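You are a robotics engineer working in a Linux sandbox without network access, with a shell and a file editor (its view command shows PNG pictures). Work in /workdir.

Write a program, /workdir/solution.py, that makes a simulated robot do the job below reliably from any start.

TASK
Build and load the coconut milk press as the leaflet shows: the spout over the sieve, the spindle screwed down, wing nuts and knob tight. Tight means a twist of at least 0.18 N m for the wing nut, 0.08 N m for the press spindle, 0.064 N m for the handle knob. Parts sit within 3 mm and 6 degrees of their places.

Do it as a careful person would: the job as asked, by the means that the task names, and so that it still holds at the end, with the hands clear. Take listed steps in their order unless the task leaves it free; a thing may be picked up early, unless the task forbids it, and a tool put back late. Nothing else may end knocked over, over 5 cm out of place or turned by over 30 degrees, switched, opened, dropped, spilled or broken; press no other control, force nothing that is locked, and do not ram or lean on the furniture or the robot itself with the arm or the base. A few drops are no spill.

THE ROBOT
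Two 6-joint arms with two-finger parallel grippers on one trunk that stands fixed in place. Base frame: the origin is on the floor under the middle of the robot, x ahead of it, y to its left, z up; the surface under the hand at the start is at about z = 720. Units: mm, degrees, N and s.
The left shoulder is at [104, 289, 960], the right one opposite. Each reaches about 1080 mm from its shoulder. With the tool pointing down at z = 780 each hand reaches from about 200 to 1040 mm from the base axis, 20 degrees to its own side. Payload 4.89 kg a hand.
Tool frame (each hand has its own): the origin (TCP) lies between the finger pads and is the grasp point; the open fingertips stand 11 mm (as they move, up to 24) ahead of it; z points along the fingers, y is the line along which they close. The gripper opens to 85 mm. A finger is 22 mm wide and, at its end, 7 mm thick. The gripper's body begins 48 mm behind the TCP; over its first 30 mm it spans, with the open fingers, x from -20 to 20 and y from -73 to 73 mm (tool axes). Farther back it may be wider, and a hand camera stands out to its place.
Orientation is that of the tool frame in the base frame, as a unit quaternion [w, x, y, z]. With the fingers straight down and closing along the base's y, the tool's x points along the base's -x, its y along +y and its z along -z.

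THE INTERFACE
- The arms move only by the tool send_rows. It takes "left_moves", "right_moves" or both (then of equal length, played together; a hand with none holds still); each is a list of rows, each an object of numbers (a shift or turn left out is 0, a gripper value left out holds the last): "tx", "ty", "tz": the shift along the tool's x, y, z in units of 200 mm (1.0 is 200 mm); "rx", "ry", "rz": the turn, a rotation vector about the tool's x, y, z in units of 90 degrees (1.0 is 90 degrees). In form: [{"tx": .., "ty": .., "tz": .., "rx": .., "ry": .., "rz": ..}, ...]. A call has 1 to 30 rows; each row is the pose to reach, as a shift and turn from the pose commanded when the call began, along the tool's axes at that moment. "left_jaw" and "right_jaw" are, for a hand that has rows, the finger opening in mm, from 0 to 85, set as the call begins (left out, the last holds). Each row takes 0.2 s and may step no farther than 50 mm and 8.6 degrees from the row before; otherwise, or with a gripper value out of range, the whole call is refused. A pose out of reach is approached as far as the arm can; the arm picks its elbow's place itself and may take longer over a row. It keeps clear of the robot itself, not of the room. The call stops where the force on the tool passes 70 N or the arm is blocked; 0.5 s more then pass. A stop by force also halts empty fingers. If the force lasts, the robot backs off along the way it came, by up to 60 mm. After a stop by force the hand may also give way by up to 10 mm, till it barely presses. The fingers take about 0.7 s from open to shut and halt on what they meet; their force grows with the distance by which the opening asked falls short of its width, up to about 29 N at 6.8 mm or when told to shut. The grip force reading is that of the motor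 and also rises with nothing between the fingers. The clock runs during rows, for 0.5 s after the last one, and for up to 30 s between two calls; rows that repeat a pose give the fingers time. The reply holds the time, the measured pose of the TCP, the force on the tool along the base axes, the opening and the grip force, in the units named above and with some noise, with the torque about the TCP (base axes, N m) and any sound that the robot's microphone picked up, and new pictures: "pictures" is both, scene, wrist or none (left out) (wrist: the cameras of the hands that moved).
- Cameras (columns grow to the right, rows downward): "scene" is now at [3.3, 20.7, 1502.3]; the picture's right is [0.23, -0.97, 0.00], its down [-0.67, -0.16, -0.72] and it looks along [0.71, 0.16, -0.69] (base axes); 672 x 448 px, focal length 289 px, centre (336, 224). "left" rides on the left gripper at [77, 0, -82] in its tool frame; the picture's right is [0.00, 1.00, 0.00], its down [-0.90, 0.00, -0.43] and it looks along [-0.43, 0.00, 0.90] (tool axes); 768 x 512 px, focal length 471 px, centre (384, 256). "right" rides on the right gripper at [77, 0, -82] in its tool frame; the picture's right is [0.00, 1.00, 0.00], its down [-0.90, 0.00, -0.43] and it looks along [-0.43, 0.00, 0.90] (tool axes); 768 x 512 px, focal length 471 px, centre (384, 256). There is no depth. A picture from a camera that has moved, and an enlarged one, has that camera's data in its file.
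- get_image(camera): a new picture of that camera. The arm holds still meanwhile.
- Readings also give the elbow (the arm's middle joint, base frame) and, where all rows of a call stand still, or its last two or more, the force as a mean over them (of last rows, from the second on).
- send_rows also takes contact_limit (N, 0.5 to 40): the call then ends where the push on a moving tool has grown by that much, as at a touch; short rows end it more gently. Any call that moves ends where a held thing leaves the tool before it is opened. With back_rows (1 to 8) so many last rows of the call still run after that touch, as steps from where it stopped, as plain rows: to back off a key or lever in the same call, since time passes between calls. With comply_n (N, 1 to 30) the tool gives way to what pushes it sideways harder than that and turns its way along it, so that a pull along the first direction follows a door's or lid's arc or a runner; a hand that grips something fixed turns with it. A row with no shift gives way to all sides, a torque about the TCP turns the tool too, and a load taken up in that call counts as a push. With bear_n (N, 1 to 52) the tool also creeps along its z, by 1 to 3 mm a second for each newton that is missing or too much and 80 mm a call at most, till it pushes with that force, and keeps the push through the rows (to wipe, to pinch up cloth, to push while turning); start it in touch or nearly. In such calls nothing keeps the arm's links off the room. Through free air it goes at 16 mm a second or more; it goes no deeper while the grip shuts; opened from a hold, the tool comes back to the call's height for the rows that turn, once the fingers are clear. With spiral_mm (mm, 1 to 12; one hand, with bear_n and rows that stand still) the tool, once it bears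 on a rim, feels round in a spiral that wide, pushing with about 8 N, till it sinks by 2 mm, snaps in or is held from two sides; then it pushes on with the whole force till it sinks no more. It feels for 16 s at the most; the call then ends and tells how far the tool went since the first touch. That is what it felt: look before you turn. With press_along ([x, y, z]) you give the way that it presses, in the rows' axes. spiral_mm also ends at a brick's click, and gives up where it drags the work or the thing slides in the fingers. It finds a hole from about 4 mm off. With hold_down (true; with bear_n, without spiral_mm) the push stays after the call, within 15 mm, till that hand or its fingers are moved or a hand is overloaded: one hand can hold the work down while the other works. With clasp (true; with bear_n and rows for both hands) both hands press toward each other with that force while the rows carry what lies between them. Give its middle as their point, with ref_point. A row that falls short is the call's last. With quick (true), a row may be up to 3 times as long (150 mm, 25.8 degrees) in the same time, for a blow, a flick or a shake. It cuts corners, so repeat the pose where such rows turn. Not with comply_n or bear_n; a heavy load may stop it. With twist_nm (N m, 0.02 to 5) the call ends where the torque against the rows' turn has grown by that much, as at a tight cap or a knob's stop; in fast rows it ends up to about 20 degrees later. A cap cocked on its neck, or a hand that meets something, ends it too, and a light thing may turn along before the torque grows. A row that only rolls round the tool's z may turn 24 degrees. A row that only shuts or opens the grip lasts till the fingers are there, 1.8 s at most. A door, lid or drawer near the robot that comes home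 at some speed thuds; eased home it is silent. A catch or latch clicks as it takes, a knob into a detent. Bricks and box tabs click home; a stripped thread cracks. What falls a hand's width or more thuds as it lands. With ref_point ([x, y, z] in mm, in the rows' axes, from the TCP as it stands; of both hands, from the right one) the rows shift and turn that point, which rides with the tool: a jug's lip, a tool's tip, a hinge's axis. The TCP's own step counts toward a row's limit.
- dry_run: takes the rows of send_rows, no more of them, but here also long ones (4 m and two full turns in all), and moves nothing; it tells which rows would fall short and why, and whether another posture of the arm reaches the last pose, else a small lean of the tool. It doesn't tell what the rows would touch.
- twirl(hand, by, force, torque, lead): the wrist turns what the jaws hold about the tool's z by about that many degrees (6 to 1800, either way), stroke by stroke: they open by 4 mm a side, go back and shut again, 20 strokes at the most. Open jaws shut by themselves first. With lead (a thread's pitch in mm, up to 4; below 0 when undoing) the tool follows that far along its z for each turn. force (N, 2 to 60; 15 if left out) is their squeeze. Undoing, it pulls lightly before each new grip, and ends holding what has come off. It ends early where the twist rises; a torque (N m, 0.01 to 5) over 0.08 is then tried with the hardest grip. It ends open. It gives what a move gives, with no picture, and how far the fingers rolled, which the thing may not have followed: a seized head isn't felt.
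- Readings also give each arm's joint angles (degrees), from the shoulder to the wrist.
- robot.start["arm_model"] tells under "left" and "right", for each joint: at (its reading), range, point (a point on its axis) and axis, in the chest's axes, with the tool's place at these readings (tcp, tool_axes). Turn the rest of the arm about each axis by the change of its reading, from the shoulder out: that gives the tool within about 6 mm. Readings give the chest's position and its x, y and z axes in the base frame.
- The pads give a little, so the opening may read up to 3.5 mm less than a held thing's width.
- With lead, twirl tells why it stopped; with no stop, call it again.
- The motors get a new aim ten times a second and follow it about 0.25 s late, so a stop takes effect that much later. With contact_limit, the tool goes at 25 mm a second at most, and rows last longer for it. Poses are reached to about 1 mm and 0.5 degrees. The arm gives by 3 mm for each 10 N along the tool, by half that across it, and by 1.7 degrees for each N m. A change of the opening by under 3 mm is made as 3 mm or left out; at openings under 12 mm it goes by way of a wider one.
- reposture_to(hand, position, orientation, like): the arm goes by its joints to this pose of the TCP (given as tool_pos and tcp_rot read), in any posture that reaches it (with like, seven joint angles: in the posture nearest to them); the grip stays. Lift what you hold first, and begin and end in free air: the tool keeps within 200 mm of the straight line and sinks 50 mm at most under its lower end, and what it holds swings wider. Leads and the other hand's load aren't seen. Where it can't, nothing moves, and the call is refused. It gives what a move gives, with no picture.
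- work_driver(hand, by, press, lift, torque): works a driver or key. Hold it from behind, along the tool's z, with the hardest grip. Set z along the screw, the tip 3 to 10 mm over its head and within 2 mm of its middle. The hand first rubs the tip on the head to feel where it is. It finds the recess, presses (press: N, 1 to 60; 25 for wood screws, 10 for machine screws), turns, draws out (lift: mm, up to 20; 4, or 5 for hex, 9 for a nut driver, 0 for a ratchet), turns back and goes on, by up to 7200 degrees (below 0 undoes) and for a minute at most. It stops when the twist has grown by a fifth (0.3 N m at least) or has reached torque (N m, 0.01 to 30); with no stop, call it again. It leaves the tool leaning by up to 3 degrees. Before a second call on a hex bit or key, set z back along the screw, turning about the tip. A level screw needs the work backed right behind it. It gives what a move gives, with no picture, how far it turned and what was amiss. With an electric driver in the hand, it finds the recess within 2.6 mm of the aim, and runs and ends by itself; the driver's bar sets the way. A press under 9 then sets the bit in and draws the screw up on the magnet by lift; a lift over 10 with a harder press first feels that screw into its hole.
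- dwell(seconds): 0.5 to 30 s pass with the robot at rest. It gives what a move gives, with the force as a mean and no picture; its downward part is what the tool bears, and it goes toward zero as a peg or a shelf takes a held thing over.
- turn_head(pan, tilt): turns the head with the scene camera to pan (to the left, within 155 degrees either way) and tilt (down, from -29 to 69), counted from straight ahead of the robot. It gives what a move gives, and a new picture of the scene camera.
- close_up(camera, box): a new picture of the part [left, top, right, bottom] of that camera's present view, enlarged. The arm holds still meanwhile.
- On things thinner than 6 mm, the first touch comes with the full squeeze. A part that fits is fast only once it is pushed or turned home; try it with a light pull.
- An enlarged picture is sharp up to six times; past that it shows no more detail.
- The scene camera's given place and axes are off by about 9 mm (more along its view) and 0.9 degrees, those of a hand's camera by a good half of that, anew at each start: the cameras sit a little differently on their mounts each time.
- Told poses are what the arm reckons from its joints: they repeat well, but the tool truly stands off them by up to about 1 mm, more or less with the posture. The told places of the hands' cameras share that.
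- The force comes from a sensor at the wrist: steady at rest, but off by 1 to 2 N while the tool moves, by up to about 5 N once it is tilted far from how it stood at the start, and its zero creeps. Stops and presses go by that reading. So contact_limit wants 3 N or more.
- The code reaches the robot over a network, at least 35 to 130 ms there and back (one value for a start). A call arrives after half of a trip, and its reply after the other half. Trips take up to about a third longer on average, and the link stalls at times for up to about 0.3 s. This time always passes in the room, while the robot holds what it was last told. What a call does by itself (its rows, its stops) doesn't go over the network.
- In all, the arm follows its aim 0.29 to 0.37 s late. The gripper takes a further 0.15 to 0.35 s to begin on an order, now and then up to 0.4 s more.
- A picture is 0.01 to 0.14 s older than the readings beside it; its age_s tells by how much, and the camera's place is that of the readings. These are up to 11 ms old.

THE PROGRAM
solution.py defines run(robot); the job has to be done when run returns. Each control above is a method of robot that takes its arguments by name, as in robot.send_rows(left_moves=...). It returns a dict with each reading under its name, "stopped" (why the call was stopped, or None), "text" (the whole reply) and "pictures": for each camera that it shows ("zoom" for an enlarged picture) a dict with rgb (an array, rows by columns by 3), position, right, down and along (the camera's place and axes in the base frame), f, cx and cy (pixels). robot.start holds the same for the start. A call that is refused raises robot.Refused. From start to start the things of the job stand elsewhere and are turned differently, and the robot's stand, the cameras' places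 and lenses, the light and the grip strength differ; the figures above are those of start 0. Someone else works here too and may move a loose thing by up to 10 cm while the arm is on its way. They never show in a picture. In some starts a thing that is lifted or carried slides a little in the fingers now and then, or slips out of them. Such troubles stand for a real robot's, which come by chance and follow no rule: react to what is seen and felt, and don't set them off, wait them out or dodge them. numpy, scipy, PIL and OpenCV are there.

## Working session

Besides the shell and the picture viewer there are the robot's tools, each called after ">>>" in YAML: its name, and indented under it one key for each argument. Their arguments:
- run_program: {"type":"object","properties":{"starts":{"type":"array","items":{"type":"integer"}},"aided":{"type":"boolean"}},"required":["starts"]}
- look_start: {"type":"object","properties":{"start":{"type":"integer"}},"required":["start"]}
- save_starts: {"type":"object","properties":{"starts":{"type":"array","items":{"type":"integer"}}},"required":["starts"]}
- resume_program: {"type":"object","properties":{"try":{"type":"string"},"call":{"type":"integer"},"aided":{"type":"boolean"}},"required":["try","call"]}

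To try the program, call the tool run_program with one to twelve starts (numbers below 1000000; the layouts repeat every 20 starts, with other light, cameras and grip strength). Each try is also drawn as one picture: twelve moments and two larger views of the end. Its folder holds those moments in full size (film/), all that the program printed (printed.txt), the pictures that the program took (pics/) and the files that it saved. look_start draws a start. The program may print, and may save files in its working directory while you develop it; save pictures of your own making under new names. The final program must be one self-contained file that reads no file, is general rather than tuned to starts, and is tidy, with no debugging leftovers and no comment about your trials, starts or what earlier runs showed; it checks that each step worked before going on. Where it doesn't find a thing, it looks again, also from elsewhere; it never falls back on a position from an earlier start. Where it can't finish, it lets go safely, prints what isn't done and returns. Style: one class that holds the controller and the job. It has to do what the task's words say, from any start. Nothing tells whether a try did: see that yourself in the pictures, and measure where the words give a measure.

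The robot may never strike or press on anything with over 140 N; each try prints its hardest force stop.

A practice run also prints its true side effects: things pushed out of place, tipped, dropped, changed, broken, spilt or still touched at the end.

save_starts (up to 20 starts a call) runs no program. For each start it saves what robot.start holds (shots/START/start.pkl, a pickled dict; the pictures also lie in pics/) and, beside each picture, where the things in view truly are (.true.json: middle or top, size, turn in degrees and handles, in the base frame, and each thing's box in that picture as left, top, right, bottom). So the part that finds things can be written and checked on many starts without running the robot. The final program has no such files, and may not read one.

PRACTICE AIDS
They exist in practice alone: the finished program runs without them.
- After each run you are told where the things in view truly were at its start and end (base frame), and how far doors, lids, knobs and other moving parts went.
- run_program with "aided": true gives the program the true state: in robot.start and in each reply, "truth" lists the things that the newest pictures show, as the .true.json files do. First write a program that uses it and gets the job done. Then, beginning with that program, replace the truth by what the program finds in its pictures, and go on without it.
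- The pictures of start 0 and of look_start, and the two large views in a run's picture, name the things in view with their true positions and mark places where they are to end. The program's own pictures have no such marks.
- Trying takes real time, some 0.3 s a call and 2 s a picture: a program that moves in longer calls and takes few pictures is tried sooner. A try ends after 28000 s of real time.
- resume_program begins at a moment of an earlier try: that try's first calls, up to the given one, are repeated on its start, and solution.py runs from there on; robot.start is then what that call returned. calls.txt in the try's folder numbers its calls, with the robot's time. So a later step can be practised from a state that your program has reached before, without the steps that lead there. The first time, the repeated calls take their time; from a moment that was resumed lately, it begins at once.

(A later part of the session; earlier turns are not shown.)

```bash
cd /workdir; ls; cat build.sh; wc -l dev/src/*.py solution.py; cat dev/src/e.py
```

```text
__pycache__
build.sh
dev
last.sh
lg.sh
pics
runs
shots
solution.py
start0
tl.py
v
cd /workdir; cat dev/src/[a-e].py > solution.py; if [ "$1" != final ]; then cat dev/wrap.py >> solution.py; fi; python3 -m py_compile solution.py && wc -l solution.py
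    87 dev/src/a.py
   295 dev/src/b.py
   226 dev/src/c.py
   136 dev/src/d.py
   689 dev/src/e.py
  1545 solution.py
  2978 total
# ------------------------------------------------------------------------------------------- the robot

class PressBuilder:
    """Drives the arms and cameras, keeps track of the things on the table, and does the job.
    A setback that calls for a new attempt is raised as a RuntimeError."""

    def __init__(self, robot):
        self.robot, self.readings = robot, robot.start
        self.arms = {name: describe_arm(name, robot.start) for name in SIDES}
        for arm in self.arms.values():
            arm.aim = self.tool(arm)
            arm.eye = inv(arm.aim) @ arm.camera.told
        self.stand = None
        self.holder = None
        self.glances = itertools.cycle(((0, 45), (15, 38), (-15, 52)))
        self.false_trays = []
        self.trays = {}
        self.loose = []     # things that lie about, with poses in the base frame
        self.built = {}     # things on the stand by their step's name, with poses in the stand's frame
        self.refuted = []   # things that seemed to lie somewhere, but did not at a closer look
        self.astray = None  # a loose thing that has missed its seat on the stand

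    # ---- readings and moves

    def reading(self, arm, name):
        return np.array(self.readings[f'{arm.name}_{name}'])

    def tool(self, arm):
        turn = Rotation.from_quat(np.roll(self.reading(arm, 'tcp_rot'), -1)).as_rotvec(degrees=True)
        return frame(self.reading(arm, 'tool_pos'), turn)

    def send(self, arm, poses, jaw=None, **options):
        """Takes the tool through the poses, one a row, and tells whether it got to the last."""
        arm.parked = False
        for first in range(0, len(poses), 30):
            some, rows, before = poses[first:first + 30], [], np.zeros(3)
            for pose in some:
                change = inv(arm.aim) @ pose
                turn = turn_of(change)
                before = turn - 360 * unit(turn) if norm(turn - before) > 180 else turn
                values = np.r_[change[:3, 3] / 200, before / 90].round(7).tolist()
                rows.append(dict(zip(('tx', 'ty', 'tz', 'rx', 'ry', 'rz'), values)))
            jaws = {f'{arm.name}_jaw': float(jaw)} if jaw is not None and first == 0 else {}
            self.readings = self.robot.send_rows(**{f'{arm.name}_moves': rows}, **jaws, **options)
            stopped = self.readings['stopped']
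            arm.aim = self.tool(arm) if stopped else some[-1]
            if arm.held:
                self.watch_grip(arm)
            if stopped:
                return False
        return True

    def watch_grip(self, arm):
        before, arm.held.width = arm.held.width, self.reading(arm, 'gripper_width')
        if arm.held.width < arm.held.way.squeeze + 1.2:
            arm.held = None
            raise RuntimeError('it slipped out of the fingers')
        if abs(arm.held.width - before) > 3:
            raise RuntimeError('it has shifted in the fingers')

    def move(self, arm, *goals, step=45, jaw=None):
        """Goes through free air from goal to goal in straight lines."""
        poses = [self.tool(arm)]
        for goal in goals:
            poses += path(arm, poses[-1], goal, step) + [goal]
        arm.aim = poses[0]
        if not self.send(arm, poses[1:], jaw):
            raise RuntimeError(f'the {arm.name} arm was stopped: {self.readings["stopped"]}')

    def travel(self, arm, goal, jaw=None):
        """Goes to the goal, no higher than it takes to pass over everything."""
        if not self.other(arm).parked and goal is not arm.home:
            self.park(self.other(arm))
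        start, solids, body = self.tool(arm), self.obstacles(), self.body(arm, jaw)
        rises = [(pose[2, 3], needed_rise(carry(pose, body), solids, 12, 12))
                 for pose in [start] + path(arm, start, goal, 15)]
        height = max((z + rise for z, rise in rises if rise), default=0.0)
        corners = [raised(end, height - end[2, 3]) for end in (start, goal) if end[2, 3] < height]
        self.move(arm, *corners, goal, jaw=jaw)

    def other(self, arm):
        return next(one for one in self.arms.values() if one is not arm)

    def park(self, arm):
        self.travel(arm, arm.home, 85)
        arm.parked = True

    def view(self, arm, target, distance, roll, aside=0.0, jaw=None):
        """Brings the hand's camera to look at the target, from no lower than the hand has room."""
        goal = viewpoint(arm, target, distance, roll, aside)
        self.travel(arm, raised(goal, needed_rise(carry(goal, self.body(arm, jaw)), self.obstacles(), 12, 12)), jaw)

    def body(self, arm, jaw):
        """Points all over the hand and what it holds, in the tool's frame."""
        points = hand_points(max(self.reading(arm, 'gripper_width'), jaw or 0))
        return np.vstack([points, carry(arm.held.pose, arm.held.part.hull)]) if arm.held else points

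    def lower(self, arm, goal, gently):
        """Goes down to the goal, slowly over the last stretch, and takes up the play of the joints there.
        Stops at a touch."""
        for _ in range(3):
            arm.aim = self.tool(arm)
            slow = min(gently, arm.aim[2, 3] - goal[2, 3])
            poses = path(arm, arm.aim, goal, 5)
            if slow > 1.5:
                poses = path(arm, arm.aim, raised(goal, slow), 5) + path(arm, raised(goal, slow), goal, 1.2)
            if not self.send(arm, poses + [goal], contact_limit=4) or apart(self.tool(arm), goal) < 0.6:
                return

    def ease_down(self, arm, goal, depth):
        """Lowers the tool slowly to the goal and up to depth beyond. After a touch it goes on from where
        it has given way to, as long as that gains ground. Gives the height that is left."""
        before = self.tool(arm)[2, 3] - goal[2, 3]
        self.lower(arm, raised(goal, -depth), np.inf)
        left = self.tool(arm)[2, 3] - goal[2, 3]
        while 1.5 < left < before - 0.5:
            self.lower(arm, raised(self.tool(arm), -left - depth), np.inf)
            left, before = self.tool(arm)[2, 3] - goal[2, 3], left
        return left

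    def lift(self, arm, height):
        """Goes straight up; where something is caught, the hand stops and opens."""
        arm.aim = self.tool(arm)
        if not self.send(arm, path(arm, arm.aim, raised(arm.aim, height), 5), contact_limit=9):
            if arm.held:
                self.let_go(arm)
            raise RuntimeError('the hand caught on something')

    def set_jaws(self, arm, opening):
        self.send(arm, [arm.aim], opening)
        return float(self.reading(arm, 'gripper_width'))

    def let_go(self, arm):
        held, arm.held = arm.held, None
        self.set_jaws(arm, held.way.open)

    # ---- what stands where

    def press_solids(self, without=None):
        return np.vstack([STAND.solids] + [solids_at(thing.part.solids, thing.pose)
                                           for thing in self.built.values() if thing is not without])

    def back_of_work(self):
        """The far end of the stand and the trays, behind which the leaflet leans."""
        outlines = [carry(self.stand, lattice((-115, 115), (-140, 60), [0]))]
        outlines += [carry(tray, TRAY.edges[:, :3]) for tray in self.trays.values()]
        return np.vstack(outlines)[:, 0].max()

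    def obstacles(self, without=None):
        solids = [solids_at(solid(0, 0, 2000, 2000), level(z=TABLE - 1))]
        solids += [solids_at(TRAY.solids, tray) for tray in self.trays.values()]
        solids += [solids_at(thing.part.solids, thing.pose) for thing in self.loose if thing is not without]
        if self.holder is not None:
            solids.append(solids_at(HOLDER, self.holder))
        if self.stand is not None:
            solids.append(solids_at(self.press_solids(without), self.stand))
            solids.append(solids_at(solid(0, 270, 100, 220), level(self.back_of_work() + 145, self.stand[1, 3], TABLE)))
        return np.vstack(solids)

    def floor_at(self, pose):
        """The height of the surface under a pose."""
        heights = [TABLE]
        heights += [TABLE + TRAY_FLOOR for tray in self.trays.values()
                    if outside(pose[:3, 3], solids_at(TRAY.solids[:1], tray)) < 0]
        if self.stand is not None:
            boards = solids_at(STAND.solids[:2], self.stand)
            heights += list(boards[outside(pose[:3, 3], boards) < 0, 8])
        return max(heights)

    def seat_of(self, step):
        """Where a step's part has to be let go: in the part that takes it, as near its place as that
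        allows, or at the start of its thread."""
        place, screw = step.place.copy(), step.part.thread
        if step.base:
            base = self.built[step.base].pose
            off = apart(base, place)
            place[:2, 3] += (base - place)[:2, 3] * max(1 - step.part.play / (off + 1e-9), 0.5 if step.part.play else 1)
            if step.part is HANDLE:
                place = place @ level(yaw=wrap(yaw_of(base), SPINDLE.period))
        return raised(self.stand @ place, screw.turns * screw.pitch if screw else 0.0)

    # ---- looking

    def look(self, arm, part=None, pose=None):
        """A picture of the hand's camera; enlarged to a part at its pose, if one is given. The camera's
        place is taken from the tool's reading, so that what is seen and what is reached agree."""
        if part is None:
            shot = self.robot.get_image(camera=arm.name)['pictures'][arm.name]
        else:
            pixels = project(arm.camera, carry(pose, part.hull), self.tool(arm) @ arm.eye @ arm.mount)
            rows, columns = arm.camera.free.shape
            half = np.clip(max(np.ptp(pixels.real) * rows / columns, np.ptp(pixels.imag)) / 2 + 35, rows / 9, rows / 2)
            half = np.array([half * columns / rows, half])
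            middle = [(axis.min() + axis.max()) / 2 for axis in (pixels.real, pixels.imag)]
            middle = np.clip(middle, half, (columns, rows) - half)
            box = np.r_[middle - half, middle + half].round(1).clip(0).tolist()
            shot = self.robot.close_up(camera=arm.name, box=box)['pictures']['zoom']
        tool = camera_of(shot).told @ inv(arm.eye)
        tool[:3, 3] = self.reading(arm, 'tool_pos')
        picture = develop({**shot, 'position': carry(tool, arm.eye[:3, 3])}, arm.mount)
        picture.tool = tool
        for side in BOTH:
            finger = finger_points(float(self.reading(arm, 'gripper_width')), side)
            blank_out(picture, carry(picture.tool, finger[finger[:, 2] > -15]))
            blank_out(picture, carry(picture.tool, finger[abs(finger[:, 2] + 30) < 20]))
        if arm.held and part is None:
            blank_out(picture, carry(picture.tool @ arm.held.pose, arm.held.part.hull * 1.1))
        return picture

    def find_trays(self):
        """Finds the trays roughly with the scene camera: two teal patches with room for the stand between."""
        pan, tilt = next(self.glances)
        self.readings = self.robot.turn_head(pan=pan, tilt=tilt)
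        picture = develop(self.readings['pictures']['scene'])
        xs, ys = np.arange(350, 1150, 10), np.arange(-750, 750, 10)
        spots = lattice(xs, ys, [TABLE])
        colours, inside = sample(picture.rgb, project(picture, spots))
        teal = (has_tint(colours, TEAL) & inside).reshape(len(xs), len(ys)).astype(np.float32)
        patch = cv2.blur(teal, (29, 29)) - cv2.blur(teal, (41, 41))
        peaks = (patch == cv2.dilate(patch, np.ones((25, 25)))) & (patch > 0.05)
        patches = [Record(score=score, spot=spot) for score, spot in zip(patch[peaks], spots[peaks.ravel()])
                   if abs(spot[1]) < 650 and all(norm(spot - wrong[:3, 3]) > 60 for wrong in self.false_trays)]
        pairs = [(left, right) for left, right in itertools.permutations(patches, 2)
                 if (abs(left.spot - right.spot - (0, 620, 0)) < 200).all()]
        if not pairs:
            self.false_trays = []
            raise RuntimeError('the trays are not to be seen')
        pair = max(pairs, key=lambda pair: pair[0].score + pair[1].score)
        self.trays = {name: level(*one.spot) for name, one in zip(SIDES, pair)}

    def find_stand(self, arm):
        """Looks for the stand between the trays, with whatever is built on it."""
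        middle = level(*np.mean([tray[:3, 3] for tray in self.trays.values()], axis=0))
        for shift, roll in ((30, 0), (30, 120), (130, -60), (-70, 60)):
            self.view(arm, middle @ level(shift, 0, 60), 420, roll)
            picture = self.look(arm)
            for thing in detect(picture, STAND, middle, 220, lambda pose: TABLE, arm.doubt):
                self.stand = on_table(thing.pose)
                if self.follow_stand(picture, (12, 12, arm.doubt)) is not None:
                    return
        raise RuntimeError('the stand is not to be seen')

    def follow_stand(self, picture, shift=(6, 6, 0), without=None):
        """Renews the stand's place on the table from a picture. Gives its pose as seen, or None."""
        edges = np.vstack([STAND.edges] + [edges_at(thing.part.edges, thing.pose)
                                           for thing in self.built.values() if thing is not without])
        edges = in_sight(edges, self.press_solids(), (inv(self.stand) @ picture.pose)[:3, 3])
        edges = edges[trace(picture, edges_at(edges, self.stand))[2]]
        if len(edges) < 40:
            return None
        rough = home_in(picture, edges, self.stand, shift, (0, 0, 2))
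        fits = [fit(picture, edges, guess, (1, 1, 0.3, 0, 0, 0.2)) for guess in (self.stand, rough)]
        pose, support = fits[int(fits[1][1] > fits[0][1] + 0.08)]
        if support < 0.35:
            return None
        self.stand = on_table(pose)
        return pose

    def calibrate_camera(self, arm):
        """Finds how the hand's camera sits on its mount, from pictures of the empty stand."""
        for rolls in ((-100, -100, -10, 80, 80), (120, 120, 30, -60, -60)):
            pictures, poses = [], []
            for roll, distance, aside in zip(rolls, (380, 380, 290, 380, 380), (-0.38, 0.38, 0, 0.38, -0.38)):
                self.view(arm, self.stand @ level(0, -20, 90), distance, roll, aside)
                pictures.append(self.look(arm))
                rough = home_in(pictures[-1], STAND.edges, self.stand, (24, 24, 21), (0, 0, 3))
                poses.append(fit(pictures[-1], STAND.edges, rough, (5, 5, 5, 1, 1, 2))[0])
            pose, mount, support = calibrate(pictures, STAND.edges, poses)
            if support > 0.55:
                self.stand, arm.mount, arm.doubt = pose, mount, 0.0
< truncated lines 292-424 >
...0) @ holding(part.grip, 36 if part.upright else 0), part.grip.points)
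        room = np.vstack([part.hull[::2], [(0, 0, 0)], hand])
        free = (pose @ part.rest for pose in poses if not needed_rise(carry(pose, room), solids, 8, 0))
        return list(itertools.islice(free, 8))

    def set_down(self, arm, spot):
        """Puts the held part down at a free spot."""
        held = arm.held
        self.travel(arm, raised(spot @ inv(held.pose), 30))
        self.measure_held(arm)
        self.move(arm, raised(spot @ inv(held.pose), 28))
        self.lower(arm, raised(spot @ inv(held.pose), -2), 8)
        self.let_go(arm)
        self.loose.append(Record(part=held.part, pose=spot))
        self.lift(arm, min(held.part.height, 45) + 10)

    def shift(self, thing):
        """Takes a thing to a free spot, and tells whether a hand could get at it. One that has fallen over
        is stood up, or else laid with its top toward the robot."""
        part, choices = thing.part.upright or thing.part, []
        if part is not SPINDLE:
            yaws = range(0, 360, 30) if thing.part.upright and not part.period else [0]
            choices.append([spot @ level(yaw=yaw) for spot in self.free_spots(part, thing.pose, thing) for yaw in yaws])
        if thing.part.upright:
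            choices.append(self.free_spots(thing.part, level(*thing.pose[:3, 3], 180), thing))
        for spots, way in itertools.product(choices, thing.part.spare):
            taken = self.pick_up(thing, way, spots)
            if taken:
                self.set_down(taken[0], spots[taken[1]])
                return True
        return False

    def fetch(self, step):
        """Takes a step's part, after shifting it where it has fallen over or lies too close to something.
        Gives the arm and the turn of the part on its seat."""
        part = step.part
        spacing = SPINDLE.period if part is HANDLE else 15 if part.thread else part.period or 15
        turns = [level(yaw=yaw) for yaw in range(0, 360, spacing)]
        places = [self.seat_of(step) @ turn for turn in turns]
        for _ in range(3):
            thing, self.astray = self.astray or self.find(part), None
            taken = (thing.part is part or part is SPINDLE) and self.pick_up(thing, thing.part.grip, places)
            if taken:
                return taken[0], turns[taken[1]]
            if not self.shift(thing):
                break
        self.refuted.append(thing)
        raise RuntimeError('no hand can get at it')

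    def hover(self, arm, step, turn):
        self.travel(arm, raised(self.seat_of(step) @ turn @ inv(arm.held.pose), step.part.entry + 25))
        self.measure_held(arm)

    def put_in(self, arm, step, turn):
        """Brings the held part onto its seat and lets go. Where it meets a rim, it tries again all round."""
        held, part = arm.held, step.part
        for spread in (0.9, 1.6):
            self.hover(arm, step, turn)
            if self.follow_stand(self.look(arm)) is None:
                self.find_stand(arm)
                self.hover(arm, step, turn)
            goal = self.seat_of(step) @ turn @ inv(held.pose)
            fall = needed_rise(carry(goal, held.way.points), self.obstacles(), 2.5, 1.5)
            if fall > part.fall + 2 or posture(arm, goal)[1] < 2 or abs(posture(arm, goal)[0]) > ROLL_LIMIT + 6:
                raise RuntimeError('it lies badly in the fingers')
            goal, left = raised(goal, fall), max(part.entry - fall, 0)
            self.move(arm, raised(goal, left + 7))
            for shift in [(0, 0)] + [(spread * sine(90 - angle), spread * sine(angle)) for angle in range(0, 360, 60)]:
                self.lower(arm, level(*shift, left + 2.5) @ goal, 0)
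                left = self.ease_down(arm, level(*shift) @ goal, 0 if fall else 2)
                if left < 2 or part is BEAM and left < part.entry - 8:
                    self.let_go(arm)
                    self.built[step.name] = Record(part=part, pose=inv(self.stand) @ self.seat_of(step) @ turn, turned=0.0)
                    self.lift(arm, max(part.height - held.way.tips, 10) + 35)
                    return
            self.lift(arm, part.entry + 5)
        raise RuntimeError('it does not go into its place')

    def nudge(self, arm, step, pose):
        """Presses lightly on a part that the fingers can't get round, and drags it onto its seat."""
        part, seat = step.part, self.seat_of(step)
        start = level(*pose[:2, 3], seat[2, 3])
        plan = plan_carry(arm, part, part.push, start, [start], self.obstacles(self.built[step.name]))
        if plan is None:
            raise RuntimeError('no hand can get at it')
        self.travel(arm, raised(start @ plan[0], part.entry + 15), 0)
        self.lower(arm, raised(start @ plan[0], -3), 18)
        arm.aim, way = self.tool(arm), (seat - start)[:3, 3]
        way += 0.7 * way / max(norm(way), 0.7)
        self.send(arm, [level(*(share * way - UP)) @ arm.aim for share in (0, 0, 0.25, 0.5, 0.75, 1, 1)])
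        self.lift(arm, part.entry + 15)

    def twist(self, plan, heading):
        """Takes the tool to a heading and gives the torque about the thread's axis that acts on it there."""
        arm = plan.arm
        self.send(arm, [stance(plan, heading, 0)] * 2)
        lever = (self.tool(arm)[:3, 3] - plan.axis[:3, 3]) / 1000
        return (self.reading(arm, 'wrist_torque') + np.cross(lever, self.reading(arm, 'contact_force')))[2]

    def plan_screwing(self, step, arms):
        thing = self.built[step.name]
        place = self.stand @ level(*thing.pose[:2, 3], step.place[2, 3])
        plan = plan_turning(arms, step.part, place, self.obstacles(thing))
        if plan is None:
            raise RuntimeError('no hand can turn it')
        return plan

    def swing(self, plan, start, end, feed, rate, **options):
        """Turns the tool about a thread's axis from heading to heading while it sinks by feed, and tells
        whether it got there."""
        count = int(abs(end - start) / (rate if plan.upright else min(rate, 8))) + 1
        shares = np.linspace(0, 1, count + 1)[1:]
        heights = (1 - shares) * feed if feed > 0 else -shares * feed
        poses = [stance(plan, start + share * (end - start), height) for share, height in zip(shares, heights)]
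        return self.send(plan.arm, poses, **options)

    def grasp(self, plan, way, heading, height):
        """Shuts the fingers on a threaded part, and moves the axis of the turn to where it pulls them."""
        idle = self.reading(plan.arm, 'contact_force')
        if abs(self.set_jaws(plan.arm, way.squeeze) - way.width) > 3:
            raise RuntimeError('the fingers did not close on it')
        pull = (self.reading(plan.arm, 'contact_force') - idle)[:2]
        if norm(pull) > 1.5:
            plan.axis = level(*(GIVE * pull).clip(-1.5, 1.5)) @ plan.axis
            self.send(plan.arm, [stance(plan, heading, height)])

    def run_down(self, plan, part, start, feed, slowly):
        """One stroke down the thread. Gives the heading reached and whether the twist has risen. The
        sensor's offset changes along the stroke of a leaning tool, which calls for a wider limit."""
        limit = part.thread.snug if slowly or plan.upright else 0.25
        self.grasp(plan, part.grip, start, feed)
        if self.swing(plan, start, plan.last, feed, 6 if slowly else 23.5, twist_nm=limit):
            return plan.last, False
        return start - (start + 10 - yaw_of(self.tool(plan.arm))) % 360 + 10, True

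    def tighten(self, plan, part, heading, start):
        """Goes back from heading to start, noting what the sensor shows with open fingers, and turns the
        part on in small steps. Gives the heading reached and whether it is tight: the twist was felt, or
        most of it before the pads slipped, and it goes when the fingers open."""
        screw, ends, idle, felt = part.thread, (max(plan.last, start - 45), start), [], []
        self.send(plan.arm, [stance(plan, heading, 0)])
        for one, other in zip((heading, *ends), ends):
            self.swing(plan, one, other, 0.0, 23.5)
            idle.append(self.twist(plan, other))
        self.grasp(plan, part.grip, start, 0)
        for heading in np.arange(start - 2.5, ends[0] - 1, -2.5):
            felt.append(self.twist(plan, heading) - np.interp(heading, ends, idle))
            if felt[-1] > screw.twist:
                break
        peak = felt[-1] if felt[-1] > screw.twist else np.mean(sorted(felt)[-3:])
        self.set_jaws(plan.arm, screw.open)
        left = self.twist(plan, heading) - np.interp(heading, ends, idle)
        return heading, peak - max(left, 0) > 0.75 * screw.twist

    def screw_down(self, arm, step):
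        """Runs a part down its thread, stroke by stroke, and tightens it by the twist that is felt."""
        thing, part, screw = self.built[step.name], step.part, step.part.thread
        plan, heading, snug, tight = self.plan_screwing(step, [arm]), None, False, False
        most = max(thing.turned, 360 * screw.turns) + 720
        while not tight:
            if thing.turned > most:
                raise RuntimeError('it does not get tight')
            start = plan.first - (plan.first - yaw_of(self.stand @ thing.pose)) % 180 if part is NUT else plan.first
            feed = screw.pitch * (start - plan.last) / 360 + 0.3
            if heading is None:
                self.travel(arm, stance(plan, start, feed + 42), screw.open)
                self.lower(arm, stance(plan, start, feed), 3)
                if self.tool(arm)[2, 3] > stance(plan, start, feed)[2, 3] + 2:
                    raise RuntimeError('the fingers met something on the way down')
                self.send(arm, [stance(plan, start, feed)])
            elif not snug:
                self.swing(plan, heading, start, -feed, 23.5)
            try:
                if snug:
                    (heading, tight), snug = self.tighten(plan, part, heading, start), False
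                else:
                    near_end = thing.turned + start - plan.last > 360 * screw.turns - 90
                    heading, snug = self.run_down(plan, part, start, feed, near_end)
            finally:
                self.set_jaws(arm, screw.open)
            thing.turned += start - heading
            thing.pose = thing.pose @ level(yaw=heading - start)
            thing.pose[2, 3] = step.place[2, 3] + screw.pitch * max(screw.turns - thing.turned / 360, 0)
        self.lift(arm, 42)
        if thing.turned < 360 * (screw.turns - 0.5):
            raise RuntimeError(f'it binds after {thing.turned / 360:.1f} turns')

    # ---- the job

    def check(self, arm, step, slack, rolls):
        """Makes sure that a part sits on its seat, from where the hand is (None) or with these rolls of
        the hand. Otherwise the part is dragged there, or counts as loose again."""
        thing, part, seen = self.built[step.name], step.part, None
        for roll in rolls:
            if roll is not None:
                self.view(arm, raised(self.stand @ thing.pose, part.height), 180, roll, jaw=85)
            pose = self.inspect(arm, thing)
            if pose is None:
                continue
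            seen, seat = pose, self.seat_of(step)
            off = max(apart(seen, seat) * 2.8 / (slack if part.play else 2.8), abs(seen[2, 3] - (self.stand @ thing.pose)[2, 3]))
            askew = max(tilt_of(seen), abs(wrap(yaw_of(seen) - yaw_of(seat))) if part is PAN else 0)
            if off < 2.8 and askew < 4.5:
                seen = inv(self.stand) @ seen
                thing.pose = level(*seen[:2, 3], thing.pose[2, 3], yaw_of(seen))
                return
        if part.thread and 1 < thing.turned / 360 < part.thread.turns + 2:
            return
        if seen is not None and part.push and apart(seen, seat) < 8:
            self.nudge(arm, step, seen)
        else:
            del self.built[step.name]
            if seen is not None:
                self.astray = Record(part=part, pose=seen)
                self.loose.append(self.astray)
        raise RuntimeError('it does not sit right')

    def do(self, step, slack):
        """One attempt at a step, from the state that it is in."""
        arm, rolls = self.arms[step.part.hand], (0, -70, 70)
        if step.name not in self.built:
            arm, turn = self.fetch(step)
            self.put_in(arm, step, turn)
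            rolls = (None, -70, 70)
        self.check(arm, step, slack, rolls)
        if step.part.thread:
            turner = self.plan_screwing(step, [arm, self.other(arm)]).arm
            if turner is not arm:
                self.check(turner, step, slack, (0, -70, 70))
            self.screw_down(turner, step)
            self.check(turner, step, slack, (None,))

    def clear_hands(self):
        """Puts down what the hands hold and takes them up from the work."""
        for arm in self.arms.values():
            if arm.held:
                spots = [arm.held.source]
                if self.floor_at(arm.held.source) > TABLE + TRAY_FLOOR:
                    spots = self.free_spots(arm.held.part, arm.held.source) + spots
                self.set_down(arm, spots[0])
            if not arm.parked and self.tool(arm)[2, 3] < TABLE + 260:
                self.lift(arm, 40)

    def park_both(self):
        for arm in self.arms.values():
            self.park(arm)

    def prepare(self):
        self.park_both()
        self.find_trays()
        self.find_stand(self.arms['right'])
        for name in ('right', 'left'):
            self.calibrate_camera(self.arms[name])
            rough = self.trays[name]
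            for roll in (0, 140, -100):
                self.survey(self.arms[name], rough, roll)
                if self.trays[name] is not rough:
                    break
            else:
                self.false_trays.append(rough)
                raise RuntimeError(f'the {name} tray is not where it seemed to be')

    def persist(self, name, attempt):
        """Repeats an attempt, which is given the slack that it may leave (mm), and tells whether it worked."""
        for count, slack in enumerate([1.8, 2.3] + [2.8] * 6):
            try:
                if count:
                    self.clear_hands()
                attempt(slack)
                return True
            except (RuntimeError, self.robot.Refused) as setback:
                print(f'{name}: {setback}')
        return False

    def run(self):
        to_do = list(STEPS)
        if self.persist('first look', lambda _: self.prepare()):
            while to_do and self.persist(to_do[0].name, lambda slack: self.do(to_do[0], slack)):
                to_do.pop(0)
        if to_do:
            self.persist('letting go', lambda _: self.clear_hands())
        self.persist('hands clear', lambda _: self.park_both())
        print('Not done: ' + ', '.join(step.name for step in to_do) if to_do else 'The press is built and loaded.')


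def run(robot):
    PressBuilder(robot).run()
```

```bash
cd /workdir; sed -n 288,428p dev/src/e.py; cat dev/wrap.py
```

```text
                found.append(thing)
        self.loose = found + [thing for thing in self.loose if not kind(found, thing.part)]
        if self.holder is None and kind(found, SPINDLE):
            self.holder = kind(found, SPINDLE)[0].pose
        return picture, found

    def candidates(self, parts, views):
        """What seems to be one of the parts in the views, each a picture and its middle; the likeliest first."""
        seen = [thing for picture, middle in views for part in parts
                for thing in detect(picture, part, level(*middle[:2, 3], TABLE + 2), 290, self.floor_at)
                if thing.pose[0, 3] < self.back_of_work() + 20
                and all(apart(thing.pose, other.pose) > 15 for other in kind(self.refuted, part))]
        return sorted(seen, key=lambda thing: 0.2 * (self.floor_at(thing.pose) > TABLE + TRAY_FLOOR) - thing.margin)

    @staticmethod
    def measure_tray(picture, tray):
        fits = [fit(picture, TRAY.edges, guess, (3, 3, 0, 0, 0, 1))
                for guess in (tray, home_in(picture, TRAY.edges, tray, (80, 80, 0), (0, 0, 90)))]
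        pose, support = best_of(fits)
        return pose if support > 0.4 else tray

    def find(self, part):
        """A loose part of this kind. Looks on its tray first, then all over the table, and at last for one
        that leans, lies on its side or stands in another."""
        arm, views = self.arms[part.hand], []
        tray, side = self.trays[arm.name], SIDES[arm.name]
        for middle, roll in ((tray, 0), (tray, 140), (self.stand, -60 * side), (self.stand, 120 * side),
                             (level(-200) @ self.stand, 0), (level(0, 200 * side) @ tray, 0),
                             (self.trays[self.other(arm).name], 0), (tray, -100)):
            picture, found = self.survey(arm, middle, roll)
            for thing in kind(found, part):
                return thing
            views.append((picture, middle))
        self.loose = [thing for thing in self.loose if thing.part is not part]
        for thing in self.candidates([part] + [one for one in FALLEN if one.upright is part], views):
            if all(apart(thing.pose, other.pose) > other.part.core or other.part is PAN for other in self.loose):
                return thing
        self.refuted = []
        raise RuntimeError('it is not to be seen')

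    def inspect(self, arm, thing):
        """The pose of a part on the stand, as seen from where the hand is; None if it doesn't show."""
        part = thing.part
        stand = self.follow_stand(self.look(arm), without=thing)
        if stand is None:
            self.find_stand(arm)
            return None
        expected = stand @ thing.pose
        picture = self.look(arm, part, expected)
        edges = in_sight(part.edges, solids_at(self.press_solids(thing), inv(thing.pose)),
                         (inv(expected) @ picture.pose)[:3, 3])
        turn = part.period / 2 if part.thread else min(part.period, 8)
        pose, support = measure(picture, altered(part, edges=edges), expected, (8, 8, 8), (0, 0, turn))
        return self.stand @ inv(stand) @ pose if support > 0.3 else None

    def measure_held(self, arm):
        """Renews the pose of the held part in the fingers, where it may have slid."""
        held = arm.held
        picture = self.look(arm, held.part, self.tool(arm) @ held.pose)
        pose, support = measure(picture, held.model, picture.tool @ held.pose, (12, 0, 12), (0, 16, 0), picture.tool)
        if support > 0.3:
            held.pose = inv(picture.tool) @ pose

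    # ---- handling

    def pick_up(self, thing, way, places):
        """Takes a loose thing so that it can go to one of the places. Gives the arm and the index of
        that place, or None where no grip is free."""
        part = thing.part
        own, places = self.arms[part.hand], [place @ inv(part.rest) for place in places]
        for _ in range(3):
            for arm in (own, self.other(own)):
                plan = plan_carry(arm, part, way, thing.pose, places, self.obstacles(thing))
                if plan:
                    break
            else:
                return None
            hold, index = plan
            self.travel(arm, raised(thing.pose @ hold, part.height - way.tips + 35), way.open)
            picture = self.look(arm, part, thing.pose)
            seen, support = measure(picture, part, thing.pose, (8, 8, 4), part.sway)
            if support < part.support:
                self.forget(thing)
                self.refuted.append(thing)
                raise RuntimeError('it is not where it was seen')
            change, thing.pose = inv(thing.pose) @ seen, seen
            if norm(change[:3, 3]) < 4 and norm(turn_of(change)) < 6:
                break
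        goal = thing.pose @ hold
        self.move(arm, raised(goal, part.height - way.tips + 6))
        self.lower(arm, goal, 3)
        self.forget(thing)
        tool = self.tool(arm)
        if tool[2, 3] > goal[2, 3] + 2.5:
            raise RuntimeError('the fingers met something on the way down')
        width = self.set_jaws(arm, way.squeeze)
        if abs(width - way.width) > 2.5:
            self.set_jaws(arm, way.open)
            raise RuntimeError('the fingers did not close on it')
        source = thing.pose @ part.rest
        arm.held = Record(part=part.upright or part, model=part.in_hand if part.upright else part, way=way,
                          width=width, pose=inv(tool) @ source, source=source)
        self.lift(arm, 28)
        return arm, index

    def forget(self, thing):
        self.loose = [other for other in self.loose if other is not thing]

    def free_spots(self, part, near, without=None):
        """Poses on the part's tray where it and the hand have room, the nearest first."""
        if part is SPINDLE:
            return [self.holder]
        tray, solids = self.trays[part.hand], self.obstacles(without)
        spots = carry(tray, lattice(ticks(110, 10), ticks(120, 10), [TRAY_FLOOR]))
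        poses = [level(*spot, yaw_of(near)) for spot in sorted(spots, key=lambda spot: norm(spot - near[:3, 3]))]
        hand = carry(level(yaw=180) @ holding(part.grip, 36 if part.upright else 0), part.grip.points)
        room = np.vstack([part.hull[::2], [(0, 0, 0)], hand])
        free = (pose @ part.rest for pose in poses if not needed_rise(carry(pose, room), solids, 8, 0))
        return list(itertools.islice(free, 8))

    def set_down(self, arm, spot):
        """Puts the held part down at a free spot."""
        held = arm.held
        self.travel(arm, raised(spot @ inv(held.pose), 30))
        self.measure_held(arm)
        self.move(arm, raised(spot @ inv(held.pose), 28))
        self.lower(arm, raised(spot @ inv(held.pose), -2), 8)
        self.let_go(arm)
        self.loose.append(Record(part=held.part, pose=spot))
        self.lift(arm, min(held.part.height, 45) + 10)

    def shift(self, thing):
        """Takes a thing to a free spot, and tells whether a hand could get at it. One that has fallen over
        is stood up, or else laid with its top toward the robot."""
        part, choices = thing.part.upright or thing.part, []
        if part is not SPINDLE:
            yaws = range(0, 360, 30) if thing.part.upright and not part.period else [0]
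            choices.append([spot @ level(yaw=yaw) for spot in self.free_spots(part, thing.pose, thing) for yaw in yaws])
        if thing.part.upright:
            choices.append(self.free_spots(thing.part, level(*thing.pose[:3, 3], 180), thing))
        for spots, way in itertools.product(choices, thing.part.spare):


# ======== development logging ========
import time as _time, os as _os, traceback as _tb, pickle as _pk
_LOG = open('log.txt', 'w')
_S = Record(n=0, t=0.0, truth={}, depth=0, B=None)
_NM = {'catch beaker': BEAKER, 'milk sieve': SIEVE, 'drip pan': PAN, 'strainer dish': DISH, 'press cylinder': CYLINDER, 'coconut bundle': BUNDLE, 'wooden plunger': PLUNGER, 'cross beam': BEAM, 'turning handle': HANDLE, 'wing nut': NUT, 'press spindle': SPINDLE, 'handle knob': KNOB, 'press stand': STAND}
def _name(part):
    return next((n for n, p in _NM.items() if p.rings is (part.upright or part).rings), '?')
def _log(*a):
    _LOG.write('%4d %6.1f ' % (_S.n, _S.t) + ' ' * _S.depth + ' '.join(str(x) for x in a) + '\n'); _LOG.flush()
def _p(P):
    return 'None' if P is None else '(%.1f %.1f %.1f y%.1f t%.1f)' % (*P[:3, 3], yaw_of(P), tilt_of(P))
def _v(v, n=1):
    return '[' + ' '.join('%.*f' % (n, x) for x in v) + ']'
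class _Spy:
    def __init__(self, robot):
        self.r, self.start = robot, robot.start
    def __getattr__(self, name):
        def call(**k):
            try:
                r = getattr(self.r, name)(**k)
            except self.r.Refused as e:
                _log('REFUSED', name, e); raise
            _S.n += 1; _S.t = r.get('t', _S.t)
            if r.get('truth'):
                _S.truth = r['truth']
            if name == 'send_rows':
                h = 'left' if 'left_moves' in k else 'right'
                o = {a: b for a, b in k.items() if 'moves' not in a}
                snd = [l for l in r['text'].split('\n') if 'sound' in l.lower() or 'hear' in l.lower()]
                _log('>', h[0], len(k[h + '_moves']), o or '', _v(r[h + '_tool_pos']), 'j7=%.0f' % r[h + '_joint angles'][-1], 'w=%.1f' % r[h + '_gripper_width'], 'F' + _v(r[h + '_contact_force']), 'T' + _v(r[h + '_wrist_torque'], 2), ('STOP ' + str(r['stopped'])[11:75]) if r['stopped'] else '', *snd)
            else:
                _log('>', name, k.get('camera', ''))
            return r
        return call if name != 'Refused' else self.r.Refused
def _overlay(picture, edges, pose, tag):
    im = np.ascontiguousarray(picture.rgb[..., ::-1].astype(np.uint8))
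    px, _, sh, _ = trace(picture, outline(edges_at(edges, pose), picture.pose[:3, 3]))
    for q in px[sh]:
        cv2.circle(im, (int((q.real - .5) * 16), int((q.imag - .5) * 16)), 20, (0, 255, 0), -1, cv2.LINE_AA, 4)
    _os.makedirs('ov', exist_ok=True)
    cv2.imwrite('ov/%04d_%s.jpg' % (_S.n, tag), im, [cv2.IMWRITE_JPEG_QUALITY, 80])
def _true(part, pose):
    c = [t for t in _S.truth if t['name'] == _name(part)]
    if not c or pose is None:
        return ''
    t = min(c, key=lambda t: norm(np.array(t['centre'][:2]) - pose[:2, 3]))
    P = level(*t['centre'][:2], t['foot_top_z'][0], t['yaw']) @ level(0, {'drip pan': 17, 'press stand': 40}.get(t['name'], 0))
    return 'TRUE ' + _p(P) + ' tilt %s' % t.get('tilt')
_fit0, _measure0 = fit, measure
def fit(*a):
    r = _fit0(*a); _S.last = r; _S.edges = a[1]
    return r
def measure(picture, part, expected, *a, **k):
    r = _measure0(picture, part, expected, *a, **k)
    _log('measure', _name(part), 'FALLEN%.0f' % tilt_of(part.rest) if part.upright else '', 'exp', _p(expected), 'got', _p(r[0]), 'sup %.2f' % r[1], _true(part, expected))
    _overlay(picture, part.edges, r[0], _name(part).split()[-1])
    with open('measures.pkl', 'ab') as f:
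        _pk.dump(dict(n=_S.n, mount=inv(picture.told) @ picture.pose, told=picture.told, free=cv2.imencode('.png', picture.free)[1], name=_name(part), edges=part.edges, expected=expected, a=a, k=k, got=r, truth=[t for t in _S.truth if t['name'] == _name(part)], tool=picture.tool), f)
    return r
_detect0 = detect
def detect(picture, part, middle, radius, floor_at, doubt=0.0):
    r = _detect0(picture, part, middle, radius, floor_at, doubt)
    with open('detects.pkl' if not part.upright else 'detects_fallen.pkl', 'ab') as f:
        _pk.dump(dict(n=_S.n, mount=inv(picture.told) @ picture.pose, told=picture.told, free=cv2.imencode('.png', picture.free)[1], name=_name(part), middle=middle, radius=radius, got=[t.pose for t in r], margins=[t.margin for t in r], truth=[t for t in _S.truth if t['name'] == _name(part)], tool=picture.tool, trays=dict(_S.B.trays), stand=_S.B.stand), f)
    return r
def _wrap(name):
    f0 = getattr(PressBuilder, name)
    def f(self, *a, **k):
        _S.B = self
        c0 = _time.process_time()
        _log(name.upper(), *[x.name for x in a if hasattr(x, 'name')], *[_name(x.part) for x in a if hasattr(x, 'part') and not hasattr(x, 'name')])
        _S.depth += 1
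        try:
            r = f0(self, *a, **k)
        except RuntimeError as e:
            _log('!!', name, e); raise
        finally:
            _S.depth -= 1
        if name in ('follow_stand', 'calibrate_camera'):
            _log('stand', r is not None, _p(self.stand), 'sup %.2f' % _S.last[1], _true(STAND, self.stand))
        if name == 'follow_stand':
            _overlay(a[0], _S.edges, self.stand, 'stand')
        if name == 'calibrate_camera':
            _log('mount', _v(a[0].mount[:3, 3], 2), _v(turn_of(a[0].mount), 2))
        if name == 'tighten':
            _log('tight', r, 'felt', _v(_S.tw[:2], 2), _v(_S.tw[2:][-7:], 2)); _S.tw = []
        if name == 'find':
            _log('found', _name(r.part), 'rest %.0f' % tilt_of(r.part.rest), _p(r.pose), 'margin %.2f' % r.margin, _true(r.part, r.pose))
        if name == 'survey':
            _log('loose', *['%s %s' % (_name(t.part).split()[-1], _p(t.pose)) for t in self.loose if t.part.hand == a[0].name], 'tray', _p(self.trays[a[0].name]))
        if name == 'measure_held' and a[0].held:
            _log('held', _v(a[0].held.pose[:3, 3]), _v(turn_of(a[0].held.pose)))
        return r
    setattr(PressBuilder, name, f)
for _n in _WRAPPED if '_WRAPPED' in globals() else ('find shift find_trays find_stand follow_stand calibrate_camera survey inspect measure_held pick_up set_down fetch put_in tighten screw_down check do clear_hands park set_upright nudge take_off reseat drag_stand').split():
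    if hasattr(PressBuilder, _n):
        _wrap(_n)
_S.tw = []
_twist0 = PressBuilder.twist
def _twist(self, *a):
    r = _twist0(self, *a); _S.tw.append(r); return r
PressBuilder.twist = _twist
_run0 = run
def run(robot):
    try:
        _run0(_Spy(robot))
    except Exception:
        _log(_tb.format_exc()); raise
    finally:
        _log('END cpu %.0f' % _time.process_time())
```

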